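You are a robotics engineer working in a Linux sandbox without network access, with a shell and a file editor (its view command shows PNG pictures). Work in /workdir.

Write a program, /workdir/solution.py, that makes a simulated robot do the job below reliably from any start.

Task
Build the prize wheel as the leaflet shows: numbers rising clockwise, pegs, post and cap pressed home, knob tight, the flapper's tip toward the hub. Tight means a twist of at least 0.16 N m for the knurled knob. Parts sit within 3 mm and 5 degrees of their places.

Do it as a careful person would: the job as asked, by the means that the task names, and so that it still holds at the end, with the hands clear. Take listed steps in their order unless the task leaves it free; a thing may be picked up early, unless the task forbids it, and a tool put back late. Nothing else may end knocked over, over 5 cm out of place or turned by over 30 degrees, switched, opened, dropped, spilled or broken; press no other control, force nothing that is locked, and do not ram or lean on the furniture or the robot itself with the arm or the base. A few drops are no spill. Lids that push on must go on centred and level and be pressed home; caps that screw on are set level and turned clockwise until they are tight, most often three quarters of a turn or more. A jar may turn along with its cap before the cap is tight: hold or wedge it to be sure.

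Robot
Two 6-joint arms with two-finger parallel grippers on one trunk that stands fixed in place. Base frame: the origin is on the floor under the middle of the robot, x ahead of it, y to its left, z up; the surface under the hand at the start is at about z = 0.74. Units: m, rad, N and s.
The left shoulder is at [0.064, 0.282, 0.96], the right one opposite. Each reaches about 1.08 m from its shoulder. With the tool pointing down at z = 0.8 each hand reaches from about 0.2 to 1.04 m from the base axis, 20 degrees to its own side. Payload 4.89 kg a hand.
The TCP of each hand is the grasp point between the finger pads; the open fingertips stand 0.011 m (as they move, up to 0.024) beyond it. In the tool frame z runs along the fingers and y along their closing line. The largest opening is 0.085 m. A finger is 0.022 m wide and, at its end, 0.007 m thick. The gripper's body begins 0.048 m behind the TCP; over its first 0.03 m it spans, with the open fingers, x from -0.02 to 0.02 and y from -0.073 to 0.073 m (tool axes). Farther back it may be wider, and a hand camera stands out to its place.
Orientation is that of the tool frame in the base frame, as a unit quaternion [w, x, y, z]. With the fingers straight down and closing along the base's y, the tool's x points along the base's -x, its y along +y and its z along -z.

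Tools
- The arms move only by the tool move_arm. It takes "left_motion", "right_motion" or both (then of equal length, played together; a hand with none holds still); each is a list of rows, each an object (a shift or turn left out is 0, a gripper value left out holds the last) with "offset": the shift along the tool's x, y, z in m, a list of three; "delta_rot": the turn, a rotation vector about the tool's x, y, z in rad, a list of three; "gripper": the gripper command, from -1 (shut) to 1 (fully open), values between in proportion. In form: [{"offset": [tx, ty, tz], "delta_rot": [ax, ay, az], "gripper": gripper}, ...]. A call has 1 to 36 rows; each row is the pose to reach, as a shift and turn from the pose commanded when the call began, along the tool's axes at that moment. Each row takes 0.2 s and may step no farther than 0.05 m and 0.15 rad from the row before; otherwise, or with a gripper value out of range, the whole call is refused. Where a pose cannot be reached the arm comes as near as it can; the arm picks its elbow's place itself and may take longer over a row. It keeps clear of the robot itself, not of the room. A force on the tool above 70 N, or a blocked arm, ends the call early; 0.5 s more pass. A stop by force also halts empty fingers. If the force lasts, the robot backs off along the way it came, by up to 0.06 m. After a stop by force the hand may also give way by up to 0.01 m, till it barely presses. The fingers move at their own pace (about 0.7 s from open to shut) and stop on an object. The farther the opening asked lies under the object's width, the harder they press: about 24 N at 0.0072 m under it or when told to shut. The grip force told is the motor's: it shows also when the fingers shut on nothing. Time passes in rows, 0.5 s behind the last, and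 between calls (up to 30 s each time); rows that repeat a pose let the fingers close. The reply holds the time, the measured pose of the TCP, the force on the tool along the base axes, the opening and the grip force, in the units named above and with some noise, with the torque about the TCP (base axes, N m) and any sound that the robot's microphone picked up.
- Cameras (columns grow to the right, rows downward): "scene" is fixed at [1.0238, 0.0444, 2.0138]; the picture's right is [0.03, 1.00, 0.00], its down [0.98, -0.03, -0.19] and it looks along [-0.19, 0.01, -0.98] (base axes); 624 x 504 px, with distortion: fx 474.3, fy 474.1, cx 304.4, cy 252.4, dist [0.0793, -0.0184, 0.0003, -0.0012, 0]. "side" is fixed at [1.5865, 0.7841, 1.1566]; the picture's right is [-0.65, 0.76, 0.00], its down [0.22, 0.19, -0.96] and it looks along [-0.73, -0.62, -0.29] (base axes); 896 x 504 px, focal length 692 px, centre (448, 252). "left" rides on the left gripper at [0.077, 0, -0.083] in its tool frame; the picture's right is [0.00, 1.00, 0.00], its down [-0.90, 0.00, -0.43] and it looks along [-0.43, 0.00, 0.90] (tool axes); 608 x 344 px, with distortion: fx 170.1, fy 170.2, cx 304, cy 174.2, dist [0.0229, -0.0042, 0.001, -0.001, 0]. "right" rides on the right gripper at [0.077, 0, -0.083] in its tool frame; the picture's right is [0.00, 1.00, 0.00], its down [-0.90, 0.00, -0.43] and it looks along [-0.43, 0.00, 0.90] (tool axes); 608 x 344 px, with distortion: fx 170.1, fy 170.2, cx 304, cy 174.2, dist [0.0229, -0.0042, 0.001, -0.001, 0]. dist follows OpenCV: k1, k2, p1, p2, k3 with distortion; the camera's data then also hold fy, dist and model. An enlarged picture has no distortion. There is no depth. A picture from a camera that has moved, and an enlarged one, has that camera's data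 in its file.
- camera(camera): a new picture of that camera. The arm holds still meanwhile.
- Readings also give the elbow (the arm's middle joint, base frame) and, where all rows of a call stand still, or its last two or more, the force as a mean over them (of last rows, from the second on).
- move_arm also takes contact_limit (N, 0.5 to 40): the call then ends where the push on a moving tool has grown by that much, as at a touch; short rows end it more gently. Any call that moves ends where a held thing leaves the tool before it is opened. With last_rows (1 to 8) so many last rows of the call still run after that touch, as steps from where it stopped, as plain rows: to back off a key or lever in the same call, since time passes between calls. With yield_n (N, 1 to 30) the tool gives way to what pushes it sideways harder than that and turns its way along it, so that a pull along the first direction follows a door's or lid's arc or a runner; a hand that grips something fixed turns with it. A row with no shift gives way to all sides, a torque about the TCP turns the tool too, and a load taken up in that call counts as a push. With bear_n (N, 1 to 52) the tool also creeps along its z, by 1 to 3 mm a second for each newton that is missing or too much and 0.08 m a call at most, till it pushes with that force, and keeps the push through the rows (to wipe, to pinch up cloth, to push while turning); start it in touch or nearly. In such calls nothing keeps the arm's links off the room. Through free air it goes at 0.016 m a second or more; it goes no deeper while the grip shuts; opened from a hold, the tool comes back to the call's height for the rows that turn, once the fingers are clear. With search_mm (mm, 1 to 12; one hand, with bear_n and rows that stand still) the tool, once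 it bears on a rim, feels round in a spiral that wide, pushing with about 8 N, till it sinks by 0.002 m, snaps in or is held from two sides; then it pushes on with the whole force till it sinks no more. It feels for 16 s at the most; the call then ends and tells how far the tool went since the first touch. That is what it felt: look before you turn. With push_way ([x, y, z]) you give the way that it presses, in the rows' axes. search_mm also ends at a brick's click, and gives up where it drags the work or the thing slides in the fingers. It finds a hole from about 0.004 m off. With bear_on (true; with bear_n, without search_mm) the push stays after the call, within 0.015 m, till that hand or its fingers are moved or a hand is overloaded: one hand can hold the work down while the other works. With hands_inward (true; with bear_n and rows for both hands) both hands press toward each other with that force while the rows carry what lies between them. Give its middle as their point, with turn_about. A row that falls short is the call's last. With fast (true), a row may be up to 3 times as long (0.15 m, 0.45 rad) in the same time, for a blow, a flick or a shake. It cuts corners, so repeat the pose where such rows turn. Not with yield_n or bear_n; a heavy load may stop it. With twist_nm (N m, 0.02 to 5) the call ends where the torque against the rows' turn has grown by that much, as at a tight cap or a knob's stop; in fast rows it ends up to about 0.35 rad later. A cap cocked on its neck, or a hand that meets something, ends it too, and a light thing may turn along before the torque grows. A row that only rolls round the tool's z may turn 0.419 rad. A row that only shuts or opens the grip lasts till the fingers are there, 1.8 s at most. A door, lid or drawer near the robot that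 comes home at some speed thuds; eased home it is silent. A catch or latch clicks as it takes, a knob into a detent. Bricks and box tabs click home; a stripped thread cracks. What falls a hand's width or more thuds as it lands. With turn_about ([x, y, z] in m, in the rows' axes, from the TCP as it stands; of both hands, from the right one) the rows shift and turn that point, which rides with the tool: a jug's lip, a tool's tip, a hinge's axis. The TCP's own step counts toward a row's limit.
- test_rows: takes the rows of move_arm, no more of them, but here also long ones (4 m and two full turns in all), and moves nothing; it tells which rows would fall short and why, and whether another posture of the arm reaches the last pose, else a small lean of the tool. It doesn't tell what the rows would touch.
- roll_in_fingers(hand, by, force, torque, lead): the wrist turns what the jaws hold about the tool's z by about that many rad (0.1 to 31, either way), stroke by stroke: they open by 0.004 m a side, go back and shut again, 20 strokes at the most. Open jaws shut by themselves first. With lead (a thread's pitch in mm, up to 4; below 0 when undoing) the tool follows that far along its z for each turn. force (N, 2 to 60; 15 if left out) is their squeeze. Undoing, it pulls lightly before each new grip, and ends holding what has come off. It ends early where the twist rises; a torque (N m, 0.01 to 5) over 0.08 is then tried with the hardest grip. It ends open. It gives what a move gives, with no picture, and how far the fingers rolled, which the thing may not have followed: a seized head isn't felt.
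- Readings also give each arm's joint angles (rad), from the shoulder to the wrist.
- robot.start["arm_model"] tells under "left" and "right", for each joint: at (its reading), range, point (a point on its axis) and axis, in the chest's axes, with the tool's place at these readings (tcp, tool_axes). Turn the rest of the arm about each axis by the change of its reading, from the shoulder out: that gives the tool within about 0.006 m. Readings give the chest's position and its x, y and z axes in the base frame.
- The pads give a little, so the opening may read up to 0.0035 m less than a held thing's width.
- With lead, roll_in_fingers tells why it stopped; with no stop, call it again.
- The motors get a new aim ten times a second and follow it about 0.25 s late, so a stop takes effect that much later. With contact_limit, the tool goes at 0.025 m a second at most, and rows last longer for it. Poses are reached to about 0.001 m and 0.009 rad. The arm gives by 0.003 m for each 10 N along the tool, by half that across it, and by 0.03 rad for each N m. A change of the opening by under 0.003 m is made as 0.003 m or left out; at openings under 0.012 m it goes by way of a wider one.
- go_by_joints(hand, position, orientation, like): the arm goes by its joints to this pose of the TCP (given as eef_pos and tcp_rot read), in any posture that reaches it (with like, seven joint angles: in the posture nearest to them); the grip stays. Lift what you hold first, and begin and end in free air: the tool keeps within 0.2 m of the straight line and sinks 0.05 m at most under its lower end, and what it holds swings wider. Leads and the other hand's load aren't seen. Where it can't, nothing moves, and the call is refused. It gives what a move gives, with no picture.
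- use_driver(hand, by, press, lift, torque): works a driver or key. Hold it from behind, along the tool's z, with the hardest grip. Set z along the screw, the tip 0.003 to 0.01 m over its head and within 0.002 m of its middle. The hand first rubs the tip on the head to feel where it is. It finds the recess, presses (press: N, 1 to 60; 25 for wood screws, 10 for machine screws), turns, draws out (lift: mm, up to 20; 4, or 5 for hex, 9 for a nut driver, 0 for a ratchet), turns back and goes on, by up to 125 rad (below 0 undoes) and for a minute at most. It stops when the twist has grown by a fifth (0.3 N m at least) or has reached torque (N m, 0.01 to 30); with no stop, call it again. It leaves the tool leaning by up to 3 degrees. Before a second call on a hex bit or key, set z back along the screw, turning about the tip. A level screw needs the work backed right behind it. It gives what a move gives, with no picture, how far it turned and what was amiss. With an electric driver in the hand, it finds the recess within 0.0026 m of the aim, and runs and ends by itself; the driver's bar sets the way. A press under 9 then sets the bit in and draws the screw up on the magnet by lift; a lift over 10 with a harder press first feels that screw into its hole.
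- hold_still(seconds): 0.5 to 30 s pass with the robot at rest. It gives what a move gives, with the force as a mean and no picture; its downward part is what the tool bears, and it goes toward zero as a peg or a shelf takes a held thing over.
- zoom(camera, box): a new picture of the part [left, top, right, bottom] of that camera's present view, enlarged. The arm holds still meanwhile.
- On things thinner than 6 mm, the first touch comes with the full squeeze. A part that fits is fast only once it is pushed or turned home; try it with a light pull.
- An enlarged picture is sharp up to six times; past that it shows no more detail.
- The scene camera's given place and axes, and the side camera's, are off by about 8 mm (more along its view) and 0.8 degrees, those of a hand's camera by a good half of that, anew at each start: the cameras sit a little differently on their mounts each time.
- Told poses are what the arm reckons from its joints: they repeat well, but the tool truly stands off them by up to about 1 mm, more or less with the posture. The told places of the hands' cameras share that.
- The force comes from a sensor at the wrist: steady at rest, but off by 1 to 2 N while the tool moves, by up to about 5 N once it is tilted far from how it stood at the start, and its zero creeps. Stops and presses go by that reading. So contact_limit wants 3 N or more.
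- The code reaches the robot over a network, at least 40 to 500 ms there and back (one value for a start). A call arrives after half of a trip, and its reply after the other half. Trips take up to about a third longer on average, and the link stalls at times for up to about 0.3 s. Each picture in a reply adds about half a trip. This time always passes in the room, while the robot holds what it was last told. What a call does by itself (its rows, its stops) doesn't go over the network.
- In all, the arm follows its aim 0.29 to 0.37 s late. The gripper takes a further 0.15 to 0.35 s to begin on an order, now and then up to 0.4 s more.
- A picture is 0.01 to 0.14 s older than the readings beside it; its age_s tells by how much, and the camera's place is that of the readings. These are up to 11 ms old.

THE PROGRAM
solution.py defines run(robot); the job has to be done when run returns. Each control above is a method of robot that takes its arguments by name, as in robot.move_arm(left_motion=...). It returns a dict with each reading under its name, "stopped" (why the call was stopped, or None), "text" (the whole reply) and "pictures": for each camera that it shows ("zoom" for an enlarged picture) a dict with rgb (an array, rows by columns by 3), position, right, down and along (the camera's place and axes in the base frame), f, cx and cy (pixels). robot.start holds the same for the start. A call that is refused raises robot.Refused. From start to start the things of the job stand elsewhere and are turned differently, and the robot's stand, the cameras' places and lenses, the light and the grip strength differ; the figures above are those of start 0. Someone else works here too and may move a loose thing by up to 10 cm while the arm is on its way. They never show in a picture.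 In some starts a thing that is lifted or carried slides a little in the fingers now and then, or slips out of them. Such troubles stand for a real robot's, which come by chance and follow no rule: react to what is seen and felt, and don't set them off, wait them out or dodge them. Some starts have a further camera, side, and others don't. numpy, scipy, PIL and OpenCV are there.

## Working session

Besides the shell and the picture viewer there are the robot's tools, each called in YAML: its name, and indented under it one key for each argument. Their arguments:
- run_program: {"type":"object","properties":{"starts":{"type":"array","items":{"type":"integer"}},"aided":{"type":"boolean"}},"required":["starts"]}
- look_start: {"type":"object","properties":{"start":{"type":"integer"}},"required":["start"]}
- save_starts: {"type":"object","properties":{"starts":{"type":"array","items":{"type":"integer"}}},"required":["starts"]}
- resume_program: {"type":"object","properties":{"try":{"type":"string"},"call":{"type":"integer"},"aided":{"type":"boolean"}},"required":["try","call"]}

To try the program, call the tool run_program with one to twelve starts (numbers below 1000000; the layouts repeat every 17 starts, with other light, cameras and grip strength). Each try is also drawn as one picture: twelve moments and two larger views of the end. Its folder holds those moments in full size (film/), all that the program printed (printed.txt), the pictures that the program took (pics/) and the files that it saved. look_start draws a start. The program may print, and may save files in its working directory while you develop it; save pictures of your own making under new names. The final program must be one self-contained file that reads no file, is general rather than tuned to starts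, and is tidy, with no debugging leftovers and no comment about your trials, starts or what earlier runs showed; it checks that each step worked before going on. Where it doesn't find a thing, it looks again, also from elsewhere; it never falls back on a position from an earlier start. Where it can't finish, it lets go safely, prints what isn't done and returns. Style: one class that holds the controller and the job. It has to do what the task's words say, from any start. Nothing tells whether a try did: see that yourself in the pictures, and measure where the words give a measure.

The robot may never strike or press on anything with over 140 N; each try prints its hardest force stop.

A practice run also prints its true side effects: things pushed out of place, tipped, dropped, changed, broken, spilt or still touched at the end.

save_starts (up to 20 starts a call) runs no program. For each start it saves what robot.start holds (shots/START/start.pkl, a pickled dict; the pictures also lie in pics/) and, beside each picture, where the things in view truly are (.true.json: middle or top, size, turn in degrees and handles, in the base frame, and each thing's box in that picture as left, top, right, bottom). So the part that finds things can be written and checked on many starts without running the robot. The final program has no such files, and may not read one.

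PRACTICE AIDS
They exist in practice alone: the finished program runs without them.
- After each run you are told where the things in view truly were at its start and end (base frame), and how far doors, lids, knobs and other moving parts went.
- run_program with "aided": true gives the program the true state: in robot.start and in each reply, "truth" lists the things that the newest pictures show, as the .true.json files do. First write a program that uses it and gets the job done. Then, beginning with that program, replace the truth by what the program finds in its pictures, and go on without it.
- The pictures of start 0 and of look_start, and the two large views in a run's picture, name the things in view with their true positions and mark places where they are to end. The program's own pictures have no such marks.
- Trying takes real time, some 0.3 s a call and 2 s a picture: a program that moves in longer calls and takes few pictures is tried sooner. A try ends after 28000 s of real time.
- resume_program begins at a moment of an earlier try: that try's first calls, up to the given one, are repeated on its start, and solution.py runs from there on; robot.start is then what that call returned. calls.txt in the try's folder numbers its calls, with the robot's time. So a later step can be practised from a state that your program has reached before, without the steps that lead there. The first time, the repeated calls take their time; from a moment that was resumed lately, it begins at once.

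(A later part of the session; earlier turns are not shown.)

```bash
cd /workdir && cat src/h_eye.py
```

```text
    # ------------------------------------------------------------ looking

    def snap(self, camera, box=None):
        reply = self.call("zoom", camera=camera, box=[float(b) for b in box]) if box else self.call("camera", camera=camera)
        view = self.view_of(reply["pictures"]["zoom" if box else camera])
        view.pose = view.told @ self.trim[camera]
        for hand in HANDS:
            view.arms += placed(fingers(self.width(hand)) if hand == camera else HAND, self.tool(hand))
        return view

    def look(self, camera, centre, radius):
        """An enlarged view of what lies within a radius of a point."""
        lens = self.lens[camera]
        lens.pose = (self.tool(camera) @ self.mount[camera] if camera in HANDS else lens.told) @ self.trim[camera]
        around = self.project(lens, centre + radius * bevels(1))
        share = np.clip((np.ptp(around, axis=0) / lens.size).max(), 1 / 6, 1)
        corner = np.clip((around.min(0) + around.max(0) - share * lens.size) / 2, 0, (1 - share) * lens.size)
        return self.snap(camera, [*corner, *(corner + share * lens.size)])

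    def overview(self, camera):
        """A camera's whole view and enlarged parts of it."""
        size = self.lens[camera].size
        return [self.snap(camera)] + [self.snap(camera, [*corner * size, *(corner + 0.4) * size])
                                      for corner in grid((0, 0.3, 0.6), (0, 0.3, 0.6))]

    def adjust(self, camera, views, found, spread):
        """Trims a camera so that all its views show the base at one pose. found: where each shows it now."""
        start, trim, amounts = self.things["base"].T, self.trim[camera], np.zeros(12)
        for reach in (30, 6, 4, 3, 2, 2):
            T, fits = nudged(start, (amounts * spread)[:6]), []
            for view, guess in zip(views, found or [T] * len(views)):
                rows, miss, weight = self.edge_rows(view, BASE, guess, 3 if found else reach)
                axes, lever = view.pose[:3, :3], guess[:3, 3] - view.pose[:3, 3]
                by_camera = -np.c_[rows[:, :3] @ axes, (rows[:, 3:] + np.cross(lever, rows[:, :3])) @ axes]
                fits.append((np.c_[rows, by_camera] * spread, miss + rows @ twist_between(T, guess), weight * 0.3))
            rows, miss, weight = map(np.concatenate, zip(*fits))
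            amounts += self.robust_step(rows, miss, weight, amounts, reach)
            self.trim[camera], found = trim @ nudged(np.eye(4), (amounts * spread)[6:]), None
            for view in views:
                view.pose = view.told @ self.trim[camera]
        self.set_thing("base", nudged(start, (amounts * spread)[:6]))
        support = np.mean((weight > 0) & (np.abs(miss) < 1.5)) if len(miss) else 0
        self.note("adjust", camera, support, twist_between(np.eye(4), self.trim[camera]) / MM, self.things["base"].T[:3, 3])
        if support < 0.4:
            raise Trouble(f"the {camera} camera doesn't show the base clearly")

    def vantages(self, hand, centre, distance, room):
        """Roomy poses of the tool from which its camera sees a point, the easiest first."""
        tools = np.array([shift(*centre) @ turn(z=yaw) @ DOWN @ turn(x=side) @ turn(y=tilt) @ shift(-0.03, 0, -distance)
                          for yaw, side, tilt in grid(np.arange(0, 360, 20), (-15, 0, 15), (-25, -12, 0, 15)) * DEG])
        joints = self.joints_for(hand, tools)
        free = self.room(hand, tools, hand_spheres(OPEN), self.solids(), 2 * room).min(1) > room
        cost = np.abs(joints[:, 5]) + np.abs(joints[:, 3:5] - (0, np.pi / 2)).sum(1)
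        able = np.flatnonzero(free & self.in_range(joints) & (joints[:, 2] > 0.4) & (np.abs(joints[:, 5]) < 2))
        return tools[able[cost[able].argsort()]]

    def calibrate(self, hand):
        """Finds how the hand's camera truly sits, from unlike views of the base."""
        tools = self.vantages(hand, self.things["base"].T[:3, 3] + 20 * MM * UP, 0.16, 40 * MM)
        if not len(tools):
            raise Trouble(f"the {hand} hand can't look at the base")
        chosen = [0]
        for _ in range(3):
            chosen.append(np.min([norm(rotvec(inverse(tools[k]) @ tools) * (2, 2, 1)) for k in chosen], 0).argmax())
        views, found = [], []
        for k in sorted(chosen, key=lambda k: self.joints_for(hand, tools[k])[5]):
            self.travel(hand, tools[k], OPEN)
            T = self.things["base"].T
            view = self.look(hand, carry(T, np.array([25, 0, 20]) * MM), 0.13)
            view.screens = self.solids(["base"])
            T = self.match(view, BASE, T, 15 * MM if views else 45 * MM, 0.1, 12)[0]
            T, support = self.refine([view], BASE, T, np.diag([8 * MM] * 3 + [0.02] * 3), (8, 6, 4, 3, 2))
            self.note("calibrate", hand, support, T[:3, 3])
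            if support > 0.4:
                views.append(view)
                found.append(T)
                self.set_thing("base", shift(*T[:2, 3], TABLE) @ turn(z=heading(T)))
        if len(views) < 3:
            raise Trouble(f"the {hand} camera doesn't find the base")
        self.adjust(hand, views, found, np.array([0.02, 0.02, 0, 0, 0, 0.1] + [5 * MM] * 3 + [0.01] * 3))

    def get_bearings(self):
        """Charts the table and brings all cameras into agreement about the base."""
        self.trim = dict.fromkeys(self.lens, np.eye(4))
        self.park()
        self.chart_things(self.overview("scene"), list(KINDS))
        for hand in HANDS:
            if "base" not in self.things:
                self.chart_things(self.overview(hand), self.missing(KINDS))
        if "base" not in self.things:
            raise Trouble("the base isn't to be seen")
        seen = self.things["base"].T
        for hand in HANDS:
            self.calibrate(hand)
        self.park()
        close = self.look("scene", carry(seen, np.array([25, 0, 20]) * MM), 0.13)
        close.screens = self.solids(["base"])
        seen = self.match(close, BASE, seen, 25 * MM, 0.1, 12)[0]
        seen = self.refine([close], BASE, seen, np.diag([0.01, 0.01, 0.03, 0, 0, 0.05]), (8, 6, 4, 3, 2))[0]
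        self.adjust("scene", [close], [seen], np.array([0] * 6 + [8 * MM, 8 * MM, 25 * MM] + [0.015] * 3))
        self.table = self.chart_things(self.overview("scene"), [name for name in KINDS if name != "base"]).limits
        self.seek()

    def missing(self, names):
        return [name for name in names if name not in self.things]

    def survey(self):
        """Finds the work and all loose parts anew."""
        self.park()
        self.find_work()
        if "leaflet" in self.things:
            self.locate(self.look("scene", self.middle("leaflet"), 0.3), "leaflet", 15 * MM)
        views = self.overview("scene")
        self.chart_things(views, [name for name in ("rack", *SEATS) if not self.fitted(name)], self.ghosts)
        self.seek()
        if all(name not in self.things or self.fitted(name) for name in self.due()):
            self.chart_things(views, self.missing(self.due())[:1], self.ghosts, lenience=0.45)

    def find_work(self):
        """Follows the base, with all that is on it, if it has been pushed away."""
        top = "wheel" if self.fitted("wheel") else "base"
        T = self.things[top].T
        view = self.look("scene", T[:3, 3], 0.24)
        view.screens = self.solids([top])
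        found, support = self.match(view, KINDS[top].body, T, 0.11, steps=25)
        self.note("work", top, support, found)
        if support > 0.5 and norm((found - T)[:2, 3]) > 5 * MM:
            self.set_thing("base", shift(*(found - T)[:2, 3]) @ self.things["base"].T)
            view.screens = self.solids(["base"])
            self.set_thing("base", self.match(view, BASE, self.things["base"].T, 3 * MM, np.pi)[0])

    def look_down(self, centre, distance):
        """Brings the handier hand's camera over a point. Returns the hand, or None if none gets there."""
        for hand in sorted(HANDS, key=lambda hand: norm(self.tool(hand)[:3, 3] - centre)):
            tools = self.vantages(hand, centre, distance, 25 * MM)
            if len(tools):
                self.travel(hand, tools[self.chance.integers(min(len(tools), 1 + 8 * self.doubt))], OPEN)
                return hand
        return None

    def seek(self):
        """Looks for missing things with the hand cameras: from afar, from around the base, and in their seats."""
        base = self.things["base"].T
        for spot in (*HANDS, *carry(base, np.c_[polar(0.2, np.arange(4) * 90 * DEG), np.zeros(4)])):
            if self.missing(KINDS):
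                self.note("seek", self.missing(KINDS), spot)
                hand = spot if isinstance(spot, str) else self.look_down(spot, 0.2)
                if hand:
                    self.chart_things(self.overview(hand), self.missing(KINDS))
        for name in self.missing(self.due()):
            host, seats = self.seats(name)
            for seat in seats[::len(ROUND) if len(seats) >= len(ROUND) else 1]:
                hand = name not in self.things and self.look_down((self.things[host].T @ seat)[:3, 3], 0.12)
                if hand:
                    self.measure_seat(hand, name)
                    self.set_thing(name, self.things[host].T @ seat, seat)
                    if not self.sighted(hand, name, 0.65):
                        self.forget(name)

    def locate(self, view, name, slide):
        """Measures a thing that stands near its recorded pose. Returns whether the view shows it there."""
        thing, body = self.things[name], KINDS[name].body
        view.screens = self.solids([name])
        guesses = [(thing.sort, thing.T)]
        if thing.seat is None and (name in PEGS or len(self.sorts(name)) > 1):
            spot = thing.T @ inverse(thing.sort.rest)
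            spot[2, 3] = TABLE
            guesses += [(sort, spot @ spin @ sort.rest) for sort in self.sorts(name)
                        for spin in spins(4 if name in PEGS else sort.turns)]
        T, support = self.best_fit(view, body, [
            self.match(view, body, guess, slide, 0 if sort.turns == 1 or name == "rack" else 2.5 / sort.turns,
                       tries=4 if len(guesses) == 1 else 1) for sort, guess in guesses])
        if name == "wheel":
            T = self.wheel_turn(view, T)
        elif name in FALLEN and self.sort_at(name, T).lying:
            T, support = self.best_fit(view, body, [self.match(view, body, guess, 5 * MM, 0.1, 10, tries=4)
                                                    for guess in self.either_way(self.sort_at(name, T), T)])
        self.note("locate", name, support, T, view)
        if support > 0.55:
            self.move_thing(name, T)
        return support > 0.55

    def wheel_turn(self, view, T):
        """The wheel's pose, turned so that ribs, segments and holes lie as the view shows them."""
        riders = [name for name in SEGMENTS + PEGS if self.fitted(name)]
        view.screens = self.solids(["wheel", *riders])
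        face = joined(RIBS, MOUTHS, *[moved(KINDS[name].body, self.things[name].seat) for name in riders])
        spin = np.diag([0.5 * MM, 0.5 * MM, 0, 0, 0, 0.02])
        for _ in range(2):
            T = self.sweep(view, face, T, grid(*[[0]] * 5, span(30 * DEG, 0.5 * DEG)), 1.5)[0]
            T = T @ turn(z=self.sectors_off(view, T) * 60 * DEG)
        T = self.refine([view], face, T, spin, (4, 3, 2))[0]
        return self.refine([view], shape([WHEEL.edges, MOUTHS.edges], WHEEL.cones, WHEEL.solids + face.solids), T, spin, (4, 3, 2))[0]

    def sectors_off(self, view, T):
        """By how many sectors the wheel is turned against T, as the segments' colours tell."""
        if not self.fitted(SEGMENTS[0]):
            return 0
        first = self.things[SEGMENTS[0]].seat @ shift(z=11 * MM)
        spots = np.array([carry(T @ spin @ first, grid((-18, 0, 18), (-18, 18), [0]) * MM) for spin in spins(6)])
        pixels = self.project(view, spots)
        shown = (pixels > 0).all(-1) & (pixels < view.size).all(-1)
        shown &= ~hidden(view.arms + view.screens, spots.reshape(-1, 3), view.pose[:3, 3]).reshape(shown.shape)
        if shown.any(1).sum() < 3:
            return 0
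        hues = (np.log(self.sample(view.rgb, pixels)) @ TONE_PLANES.T)[shown][:, 1:] / GAMMA
        colours = np.array([COLOURS[KINDS[name if self.fitted(name) else "wheel"].colour][0][1:] for name in SEGMENTS])
        expected = colours[(np.c_[:6] - np.nonzero(shown)[0]) % 6]
        strength = np.clip((hues * expected).sum(-1) / norm(expected) ** 2, 0.3, 1.5)  # glare makes colours pale
        misses = np.minimum(norm(hues - strength[..., None] * expected), 1).mean(1)
        return int(misses.argmin()) if misses.min() < misses[0] - 0.1 else 0

    def middle(self, name):
        return carry(self.things[name].T, KINDS[name].corners.mean(0))

    def measure(self, hand, name):
        """Measures a loose part and the things next to it."""
        sort, centre = self.things[name].sort, self.middle(name)
        view = self.look(hand, centre, sort.radius + 25 * MM)
        if not self.locate(view, name, 14 * MM):
            self.ghosts.append(self.things[name].T[:3, 3])
            raise Trouble(f"the {name} isn't where it was")
        for other, thing in list(self.things.items()):
            near = gaps(thing.solids, centre[None], np.array([sort.radius]), 1.0)[0] < 25 * MM
            if near and other != name and thing.seat is None and other not in ("base", "leaflet", "post"):
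                self.locate(view, other, 7 * MM)

    def measure_work(self, hand):
        """Measures where the base stands and how the wheel is turned on it."""
        base, top = self.things["base"].T, "wheel" if self.fitted("wheel") else "base"
        before, view = self.things[top].T, self.look(hand, carry(base, np.array([20, 0, 30]) * MM), 0.125)
        if not self.locate(view, top, 8 * MM):
            raise Trouble(f"the {top} isn't where it was")
        T = self.things[top].T
        sight = unit((T - view.pose)[:3, 3])
        farther = (T - before)[:2, 3] @ unit(sight[:2])
        if abs(farther) < 4 * MM:  # a grazing view tells little about small shifts along it
            T = shift(*-farther * max(0.9 - 1.8 * sight[2] ** 2, 0) * unit(sight[:2])) @ T
        off = (T - base)[:2, 3]
        if top == "wheel" and norm(off) > WHEEL_PLAY:
            self.set_thing("base", shift(*off - WHEEL_PLAY * unit(off)) @ base)
        self.move_thing(top, T)
        if self.fitted(SEGMENTS[0]) and abs(heading(inverse(before) @ T)) > 20 * DEG:
            raise Trouble("the wheel has turned by itself")

    def measure_seat(self, hand, name):
        """Measures the place that a part goes to. The held wheel hides its own."""
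        if name != "wheel":
            self.measure_work(hand)
        if name in MAST:
            base, arm, riders = self.things["base"].T, shift(SOCKET * MM), MAST[:MAST.index(name)]
            body = joined(BASE, *[moved(KINDS[rider].body, inverse(base) @ self.things[rider].T) for rider in riders])
            view = self.look(hand, carry(base @ arm, (40 if riders else 15) * MM * UP), 40 * MM)
            view.screens = self.solids(["base", *riders])
            T, support = self.match(view, body, base, 4 * MM, 0.1)
            self.note("socket", "base", support, T, view, (T @ arm - base @ arm)[:3, 3] / MM)
            if support > 0.55:
                socket = (T @ arm)[:3, 3]
                self.set_thing("base", shift(*socket) @ turn(z=np.arctan2(*(socket - base[:3, 3])[1::-1])) @ inverse(arm))

    def fit_load(self, view, tool):
        """The held part's pose. It may have slid or swung between the pads since it was last seen."""
        body, T = KINDS[self.held.name].body, tool @ self.held.grip
        axes, pivot = tool[:3, :3].T, carry(tool, np.array([0, 0, fingertip(self.held.width) - 5 * MM]))
        moves = np.block([[axes, 0 * axes], [np.cross(axes, T[:3, 3] - pivot), axes]])
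        blur = max(0.6 * MM * view.f / norm(pivot - view.pose[:3, 3]), 1.5)
        if self.held.name == "flapper":  # it is held by its round boss
            T = self.sweep(view, body, T, np.outer(span(0.4, 0.02), np.r_[0, 0, 0, T[:3, 2]]), 2 * blur)[0]
        fits = [(doubt, *self.refine([view], body, guess, moves * freedom)) for doubt, twists, freedom in SLIPS
                for guess in self.sweep(view, body, T, twists @ moves, blur)]
        vague = min(20 * MM / KINDS[self.held.name].radius, 1)  # a small part shows less of how it leans
        return max(fits, key=lambda fit: fit[2] - vague * fit[0] - 15 * norm((fit[1] - T)[:3, 3]))[1:]

    def measure_load(self):
        """Measures how the held part sits in the fingers."""
        hand, name = self.held.hand, self.held.name
        tool = self.tool(hand)
        view = self.look(hand, self.middle(name), 0.7 * KINDS[name].radius + 14 * MM)
        T, support = self.fit_load(view, tool)
        self.note("load", name, support, T, view, twist_between(self.held.grip, inverse(tool) @ T) / MM)
        if support < 0.6:
            raise Trouble(f"the {name} doesn't sit in the fingers as it should")
        self.held.grip = inverse(tool) @ T
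        self.set_thing(name, T)

    def sighted(self, hand, name, least):
        """Looks whether a part lies at its seat. A segment that lies awry there counts as loose again."""
        sort, T = KINDS[name], self.things[name].T
        view = self.look(hand, self.middle(name), sort.radius + 14 * MM)
        view.screens = self.solids([name])
        if name == "flapper":
            found, support = self.match(view, sort.body, T, 2 * MM, np.pi, 2)
        elif FITTINGS[name].home is None:
            found, support = self.match(view, sort.body, T, 6 * MM, 0.1 * (name in SEGMENTS))
        else:
            aside = span(2 * MM, 1 * MM)
            shifts = grid(aside, aside, np.arange(0, FITTINGS[name].entry, 0.5 * MM), [0], [0], [0])
            freedom = np.diag([1 * MM] * 3 + [0.03, 0.03, 0])
            found, support = self.best_fit(view, sort.body, [self.refine([view], sort.body, guess, freedom, (8, 6, 4, 3, 2))
                                                             for guess in self.sweep(view, sort.body, T, shifts, 3.0)])
        off = twist_between(T, found)
        self.note("inspect", name, support, found, view, twist_between(np.eye(4), inverse(T) @ found) / MM)
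        if support > least and name == "flapper":
            self.move_thing(name, T @ turn(z=off[5]))
        elif support > least and name in SEGMENTS and (norm(off[:2]) > 2 * MM or abs(off[5]) > 2.5 * DEG):
            self.set_thing(name, found)
        return support > least

    def review(self, names):
        """Takes a clear look at fitted parts. Those that aren't there count as missing."""
        hand = self.look_down(np.mean([self.middle(name) for name in names], 0), 0.12)
        if hand:
            self.measure_work(hand)
        for name in names:
            if not hand or not self.sighted(hand, name, 0.5):
                self.forget(name)

    def inspect(self, hand, name):
        """Makes sure that a part that was let go is at its seat."""
        self.measure_work(hand)
        if name != "wheel" and not self.sighted(hand, name, 0.6):
            self.review([name])
        if name not in self.things:
            raise Trouble(f"the {name} isn't in its seat")
```

```bash
cd /workdir && cat src/f_find.py src/g_plan.py
```

```text
    # ------------------------------------------------------------ finding things on the table

    def chart(self, views):
        """The table from above: each cell's colour against that of the bare table around it."""
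        cells = np.c_[grid(*map(np.arange, CHART_SIZE)) * CELL + CHART_CORNER, np.full(np.prod(CHART_SIZE), CHART_LEVEL)]
        total = np.zeros((*CHART_SIZE, 4), np.float32)
        for view in views:
            pixels = self.project(view, cells).reshape(*CHART_SIZE, 2).astype(np.float32)
            weight = np.clip(np.minimum(pixels, view.size - 1 - pixels).min(-1), 0, 99).astype(np.float32)
            weight *= (view.f / norm(cells - view.pose[:3, 3]).reshape(CHART_SIZE) * MM) ** 4
            weight[self.shadow(view.arms, view.pose[:3, 3], 3)] = 0
            total += np.dstack([cv2.remap(view.rgb, pixels, None, cv2.INTER_LINEAR), weight > 0]) * weight[..., None]
        shown = total[..., 3] > 0
        light = np.log(np.maximum(total[..., :3], 1e-15) / np.maximum(total[..., 3:], 1e-12)) / GAMMA
        smooth = cv2.GaussianBlur(light, (0, 0), 0.8)
        slope = np.hypot(cv2.Sobel(smooth, -1, 1, 0), cv2.Sobel(smooth, -1, 0, 1)).max(-1) / 8
        flat = cv2.morphologyEx(np.uint8(shown & (slope < 0.02)), cv2.MORPH_OPEN, np.ones((5, 5), np.uint8))
        limits = self.table if self.table is not None else self.extent(flat)
        top = ((cells[:, :2] >= limits[0]) & (cells[:, :2] < limits[1])).all(1).reshape(CHART_SIZE)
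        bare = self.largest(flat & top)
        known = np.dstack([light, np.ones(CHART_SIZE, np.float32)]) * bare[..., None] + (0, 0, 0, 1e-9)
        around = cv2.GaussianBlur(known, (0, 0), 6) + 0.02 * cv2.GaussianBlur(known, (0, 0), 20) \
            + 1e-4 * known.mean((0, 1))
        return Record(tones=(light - around[..., :3] / around[..., 3:]) @ TONE_PLANES.T, free=top & shown,
                      views=views, limits=limits)

    def extent(self, flat):
        """The near and far corners of the table top, which is the largest wide patch of even colour."""
        bare = self.largest(cv2.morphologyEx(flat, cv2.MORPH_OPEN, np.ones((11, 11), np.uint8)))
        limits = [np.flatnonzero(count >= 0.25 * count.max())[[0, -1]] for count in (bare.sum(1), bare.sum(0))]
        return np.array(limits).T * CELL + CHART_CORNER

    @staticmethod
    def largest(mask):
        _, labels, sizes, _ = cv2.connectedComponentsWithStats(np.uint8(mask), connectivity=4)
        return labels == 1 + np.r_[sizes[1:, cv2.CC_STAT_AREA], 0].argmax()

    @staticmethod
    def shadow(solids, eye, border=0):
        """The chart's cells that the solids cover, as seen from the eye."""
        mask = np.zeros(CHART_SIZE, np.uint8)
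        for s in solids:
            rays = s.corners - eye
            flat = eye[:2] + rays[:, :2] * (eye[2] - CHART_LEVEL) / np.maximum(-rays[:, 2:], 0.01)
            cells = np.int32(np.round(8 * (flat - CHART_CORNER)[:, ::-1] / CELL))
            cv2.fillConvexPoly(mask, cv2.convexHull(np.ascontiguousarray(cells)), 1, shift=3)
        return cv2.dilate(mask, np.ones((2 * border + 1,) * 2, np.uint8)) > 0

    @staticmethod
    def likeness(tones, colour):
        middle, spread = COLOURS[colour]
        return np.float32(1 / (1 + (((tones - middle) / spread) ** 2).sum(-1) ** 2))

    def spots(self, chart, sort):
        """The free places whose colours best fill the sort's outline and end there: poses and merits."""
        like = self.likeness(chart.tones, sort.colour) * chart.free
        solids = placed(sort.body.solids, sort.rest)
        half = int(sort.radius / CELL) + 6
        patch = cv2.boxFilter(like, -1, (half, half))
        rows, columns = np.nonzero(patch >= 0.2 * patch.max())
        first = np.maximum([rows.min() - half, columns.min() - half], 0)
        like, taken = (np.float32(a[first[0]:rows.max() + half, first[1]:columns.max() + half]) for a in (like, ~chart.free))
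        best, angles = np.zeros_like(like), np.zeros_like(like)
        for spin in spins(sort.turns):
            inside = np.zeros((2 * half + 1,) * 2, np.uint8)
            for s in placed(solids, spin):
                cells = np.int32(np.round(8 * (s.corners[:, 1::-1] / CELL + half)))
                cv2.fillConvexPoly(inside, cv2.convexHull(np.ascontiguousarray(cells)), 1, shift=3)
            border = cv2.dilate(inside, np.ones((7, 7), np.uint8)) - inside
            kernel = np.float32(inside / inside.sum() - 0.7 * border / border.sum())
            merit = cv2.filter2D(like, -1, kernel, borderType=cv2.BORDER_CONSTANT) \
                - cv2.filter2D(taken, -1, np.float32(0.3 * border / border.sum()))
            angles[merit > best], best = heading(spin), np.maximum(merit, best)
        found = []
        while len(found) < (8 if sort.turns == 1 or sort is KINDS["rack"] else 3) and best.max() > 0.12:
            _, merit, _, cell = cv2.minMaxLoc(best)
            place = shift(*(CHART_CORNER + (first + cell[::-1]) * CELL), TABLE)
            found.append((place @ turn(z=angles[cell[::-1]]) @ sort.rest, merit))
            cv2.circle(best, cell, half - 3, 0, -1)
        return found

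    def spot_leaflet(self, chart):
        """The leaflet's foot is the straight edge that its bluish paper turns toward the base."""
        paper = np.uint8((chart.tones[..., 1:].sum(-1) < -0.06) & chart.free)
        for change, size in ((cv2.MORPH_OPEN, 2), (cv2.MORPH_CLOSE, 5)):
            paper = cv2.morphologyEx(paper, change, np.ones((size, size), np.uint8))
        outline = cv2.findContours(np.uint8(self.largest(paper)), cv2.RETR_EXTERNAL, cv2.CHAIN_APPROX_NONE)[0]
        points = np.vstack(outline or [np.zeros((1, 1, 2))])[:, 0, ::-1] * CELL + CHART_CORNER
        facing = np.arctan2(*(self.things["base"].T[:2, 3] - points.mean(0))[::-1])
        lines = []
        for angle in facing + span(40 * DEG, 0.5 * DEG):
            ahead = points @ polar(1, angle)
            lines += [(angle, points[np.abs(ahead - level) < 3 * MM]) for level in ahead.max() - np.arange(40) * CELL]
        angle, foot = max(lines, key=lambda line: len(line[1]))
        middle = np.percentile(foot, (2, 98), axis=0).mean(0)
        return shift(*middle, TABLE) @ turn(z=angle) @ LEAN, len(foot) * CELL / 0.42

    def best_view(self, views, T, radius):
        """The most enlarged view that shows this much around T, else the one that shows the most."""
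        def worth(view):
            pixel, scale = self.project(view, T[:3, 3]), view.f / norm(T[:3, 3] - view.pose[:3, 3])
            room = np.minimum(pixel, view.size - pixel).min() / scale
            return min(room, radius), round(np.log(scale), 1), room
        return max(views, key=worth)

    def guesses(self, chart, name, sort):
        """Poses at which the chart may show a thing, with their merits."""
        if name == "leaflet":
            return [self.spot_leaflet(chart)]
        found = [(T, merit) for spot, merit in self.spots(chart, sort) for T in self.either_way(sort, spot)]
        if sort is KINDS["post"] and "rack" in self.things:
            found += [(self.things["rack"].T @ shift(end * (POST_IN_RACK + off) * MM) @ sort.rest, 0.6)
                      for end, off in grid((-1, 1), span(15, 5))]
        return found

    @staticmethod
    def either_way(sort, T):
        """A pose and, for a part that lies on its side, the pose with the ends changed."""
        return T @ inverse(sort.rest) @ spins(2 if sort.lying else 1) @ sort.rest

    def find(self, chart, name, ghosts, lenience):
        """Looks for a thing in the free part of the chart, but not at the ghosts. Returns its pose, or None."""
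        fits = [(1.35 - lenience, None)]
        for sort in self.sorts(name):
            for T, merit in self.guesses(chart, name, sort):
                view = self.best_view(chart.views, T, min(sort.radius, 0.22))
                view.screens = self.solids(without=[name])
                slide = np.clip(0.15 * sort.radius, 3 * MM, 9 * MM)
                T, support = self.match(view, sort.body, T, slide, 0 if sort.turns == 1 else 2.5 / sort.turns)
                support += self.contrast(view, sort.body, T)
                self.note("find", name, merit, support, T)
                small = min(17 * MM / sort.radius, 1)  # shadows pass for small things more easily
                if all(norm(ghost - T[:3, 3]) > 6 * MM for ghost in ghosts):
                    fits.append((support + 0.5 * merit - 0.35 * small, T))
        return max(fits, key=lambda fit: fit[0])[1]

    def chart_things(self, views, names, ghosts=(), lenience=0.0):
        """Finds the named things, the large ones first, beside all others. Returns the chart."""
        chart = self.chart(views)
        for name in names:
            self.things.pop(name, None)
        for name in [None] + [name for name in KINDS if name in names]:
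            T = name and self.find(chart, name, ghosts, lenience)
            if T is not None:
                self.set_thing(name, T)
            for eye in {tuple(view.pose[:3, 3]) for view in views}:
                chart.free &= ~self.shadow(self.solids(), np.array(eye), 1)
        return chart

    # ------------------------------------------------------------ planning

    def seats(self, name):
        """The poses, in the frame of the thing that takes it, in which the part may be fitted."""
        host, seats = SEATS[name]
        if name in SEGMENTS[1:]:
            first = self.things[SEGMENTS[0]].seat
            seats = np.array([turn(z=-60 * DEG * SEGMENTS.index(name)) @ first])
        for peg in PEGS if name in PEGS else ():
            if self.fitted(peg):
                seats = seats[norm(seats[:, :3, 3] - self.things[peg].seat[:3, 3]) > 20 * MM]
        return host, seats

    def hold_costs(self, name, poses, solids, wanted=True):
        """For each hand, grasp and pose of the part, the effort of holding it there."""
        holds = self.things[name].sort.holds
        costs = np.full((2, len(holds), len(poses)), np.inf)
        for k, hand in enumerate(HANDS):
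            for width in {hold.span for hold in holds}:
                chosen = np.flatnonzero(np.broadcast_to(wanted, costs.shape[:2])[k] & [hold.span == width for hold in holds])
                if len(chosen):
                    tools = np.vstack([poses @ holds[g].tool for g in chosen])
                    costs[k, chosen] = self.effort(hand, tools, width + 6 * MM, solids).reshape(len(chosen), -1)
        return costs

    def takes(self, name, T, solids):
        """The alike poses of a part that rests at T, and the effort of taking it by each hand and grasp."""
        sort = self.things[name].sort
        poses = T @ ROUND if sort.turns == 1 else T[None]
        extra = [abs(hold.tilt) / (45 * DEG) * (0.9 if sort.rest[2, 2] > 0.5 else 0.1) + hold.rough for hold in sort.holds]
        return poses, self.hold_costs(name, poses, solids) + np.c_[extra]

    def fit_holds(self, name):
        """Which grasps will do for fitting a part. A leaning hand has to see the part from its side."""
        holds = self.things[name].sort.holds
        tools, fine = np.array([hold.tool for hold in holds]), np.array([not hold.rough for hold in holds])
        lean = np.arccos(-tools[:, 2, 2].clip(-1, 1))
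        return fine & ((lean < 25 * DEG) | ((lean < 66 * DEG) & (tools[:, 2, 0] < 0)))

    def finishes(self, name, wanted):
        """For each hand and grasp the least effort of fitting the part, its seat, and by how much the
        wheel has to be turned first."""
        host, seats = self.seats(name)
        wanted = wanted & self.fit_holds(name)
        start = self.things[host].T
        best = Record(cost=np.full(wanted.shape, np.inf), seat=np.zeros((*wanted.shape, 4, 4)), turn=np.zeros(wanted.shape))
        period = 360 if name in SEGMENTS[1:] or (name in PEGS and len(seats) < len(SEATS[name][1])) else 60
        for angle in wrap(np.arange(0, period if host == "wheel" else 1, 30) * DEG, period * DEG):
            self.move_thing(host, start @ turn(z=angle))
            costs = self.hold_costs(name, self.things[host].T @ seats, self.solids([name]), wanted)
            least = costs.min(2) + (angle != 0) * (TURN_COST + 0.1 * abs(angle))
            better = least < best.cost
            best.cost[better], best.seat[better], best.turn[better] = least[better], seats[costs.argmin(2)][better], angle
            if best.cost.min() < TURN_COST:
                break
        self.move_thing(host, start)
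        return best

    def free_spots(self, name):
        """Places on the table, handy for either arm or both, where the part is in nothing's way."""
        spots = grid(*[np.arange(low + 0.08, high - 0.08, 0.02) for low, high in self.table.T])
        centres = np.c_[spots, np.full(len(spots), TABLE + 8 * MM)]
        solids = self.solids([name]) + placed(BUILT, self.things["base"].T)
        spare = gaps(solids, centres, np.full(len(spots), KINDS[name].radius), 0.06)
        remote = 0.3 * norm(spots - self.things["base"].T[:2, 3])
        awkward = np.array([np.abs(norm(spots - (SHOULDER * MIRROR[hand])[:2]) - 0.58) for hand in HANDS])
        chosen = []
        for demerit in np.repeat([awkward.max(0), *awkward], 4, 0):
            merit = np.where(spare > 15 * MM, 3 * spare - demerit - remote, -np.inf)
            for spot in chosen:
                merit[norm(spots - spot) < 0.07] = -np.inf
            if np.isfinite(merit.max()):
                chosen.append(spots[merit.argmax()])
        return chosen

    def plan(self, name, aside=False):
        """The part's next move: into its seat, else to a place from where it can get there. None if no
        hand can get at it."""
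        sort, solids = self.things[name].sort, self.solids([name])
        poses, take = self.takes(name, self.things[name].T, solids)
        first = take.min(2)

        def move(costs, **rest):
            k, g = np.unravel_index(costs.argmin(), costs.shape)
            return Record(name=name, hand=HANDS[k], hold=sort.holds[g], part=poses[take[k, g].argmin()],
                          cost=costs[k, g], **{key: value[k, g] for key, value in rest.items()})

        best = self.plan_drag(name) if (first > DRAG_COST).all() and len(sort.pulls) else Record(cost=np.inf)
        if np.isfinite(first).any():
            last = np.where([self.fit_holds(name) | (sort.righted is not None)] * 2, 0, np.inf)
            if not aside and sort.righted is None:
                end = self.finishes(name, np.isfinite(first))
                best = min(best, move(first + end.cost, seat=end.seat, turn=end.turn), key=lambda move: move.cost)
                if best.cost < STAGE_COST + first.min() + 0.5:
                    return best
                last = self.finishes(name, np.ones(first.shape, bool)).cost
            handy = np.isfinite(first) & (first.argsort(1).argsort(1) < 10)
            for spot in self.free_spots(name) if sort is not KINDS["post"] else ():
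                poses_there = shift(*spot, TABLE) @ spins(12) @ (sort.rest if sort.righted is None else sort.righted)
                there = self.hold_costs(name, poses_there, solids, handy | np.isfinite(last))
                onward = (there + last[..., None]).min((0, 1))
                costs = first[..., None] + there + (onward.min() if sort.turns == 1 else onward) + STAGE_COST
                if costs.min() < best.cost:
                    best = move(costs.min(2), place=poses_there[costs.argmin(2)])
        return best if np.isfinite(best.cost) else None

    def drag_tips(self, name):
        """Poses of the shut hand with its fingertips on a part's top, and how ill each suits a pull."""
        corners = carry(self.things[name].T, KINDS[name].corners)
        face = corners[corners[:, 2] > corners[:, 2].max() - 0.5 * MM]
        middle, height = (face.min(0) + face.max(0)) / 2, face[0, 2] - TABLE
        outward = face[np.unique((face[:, :2] @ polar(1, np.arange(8) * 45 * DEG).T).argmax(0))] - middle
        offsets = np.vstack([np.zeros(3), 0.8 * outward if KINDS[name].radius > 2 * height else np.zeros((0, 3))])
        tips = [(shift(*middle + offset) @ ROUND @ DOWN @ turn(y=tilt) @ shift(PAD_HALF * np.sign(tilt), 0, -fingertip(0)),
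                 np.full(len(ROUND), 40 * norm(offset) + 0.3 * abs(tilt)))
                for offset in offsets for tilt in np.outer((-1, 1), (0, 25, 36, 47, 56)).ravel()[1:] * DEG]
        return map(np.concatenate, zip(*tips))

    def plan_drag(self, name):
        """How a fingertip can pull a part over the table to where a hand can take it, or nearer to that."""
        sort, T, solids = self.things[name].sort, self.things[name].T, self.solids([name])
        tips, demerits = self.drag_tips(name)
        options = [(cost, hand, k) for hand in HANDS for cost, k in
                   sorted(zip(self.effort(hand, tips, 0, solids) + demerits, range(len(tips))))[:6] if np.isfinite(cost)]
        rim = carry(T, sort.body.edges[::len(sort.body.edges) // 40 + 1, :3])
        best = Record(cost=np.inf)
        for length, angle in grid((0.025, 0.045, 0.07, 0.1, 0.14, 0.18), heading(T @ inverse(sort.rest)) + sort.pulls) if options else ():
            steps = np.array([shift(*polar(share * length, angle)) for share in np.linspace(0, 1, 13)[1:]])
            there = steps[-1] @ T
            swept = np.vstack([carry(step, rim) for step in steps])
            room = gaps(solids, swept, np.zeros(len(swept)), 12 * MM).reshape(len(steps), -1).min(1)
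            inside = (there[:2, 3] > self.table[0] + 0.06).all() and (there[:2, 3] < self.table[1] - 0.06).all()
            if not inside or (room < np.minimum(room[0], 6 * MM)).any() or room[0] < 0:
                continue
            far = min(norm(there[:2, 3] - (SHOULDER * MIRROR[hand])[:2]) for hand in HANDS)
            cost = DRAG_COST + 6 * length + self.takes(name, there, solids)[1].min(initial=20 * max(far, 0.8))
            for start, hand, k in options:
                if cost + start < best.cost:
                    total = cost + max(start, self.effort(hand, steps[2::3] @ tips[k], 0, solids).max())
                    if total < best.cost:
                        best = Record(name=name, hand=hand, tool=tips[k], step=steps[-1], cost=total)
        return best

    def in_the_way(self):
        """The loose parts that would be hard to take once the wheel is on the base."""
        wheel = placed(BUILT, self.things["base"].T)
        names, order = [], [name for name in sum(STEPS[2:], []) if name in self.things]
        for k, name in enumerate(order):
            T = self.things[name].T
            if gaps(wheel, T[None, :3, 3], np.array([KINDS[name].radius]), 1.0)[0] < 0.1 and name != "post":
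                others = self.solids(["wheel", *order[:k + 1]])
                before, after = (self.takes(name, T, solids)[1].min(initial=np.inf) for solids in (others, others + wheel))
                if after > min(before + 0.7 + 0.4 * self.doubt, DRAG_COST + GRAZE_COST):
                    names.append(name)
        return names

    def neighbours(self, name):
        """The loose parts next to a part, the nearest first."""
        centre = carry(self.things[name].T, KINDS[name].corners.mean(0))[None]
        apart = {other: gaps(self.things[other].solids, centre, np.array([KINDS[name].radius]), 1.0)[0]
                 for other in SEATS if other in self.things and other != name and not self.fitted(other)}
        return sorted((other for other in apart if apart[other] < 40 * MM), key=apart.get)

    def choose(self, names):
        """The next move toward fitting the easiest of some alike parts."""
        for name in self.in_the_way() if names == ["wheel"] else ():
            move = self.plan(name, aside=True)
            if move:
                return move
        moves = [move for move in map(self.plan, names) if move]
        if moves:
            return min(moves, key=lambda move: move.cost)
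        for other in sum(map(self.neighbours, names), []):
            move = self.plan(other, aside=True)
            if move:
                return move
        raise Trouble(f"no hand can take the {names[0]}")
```

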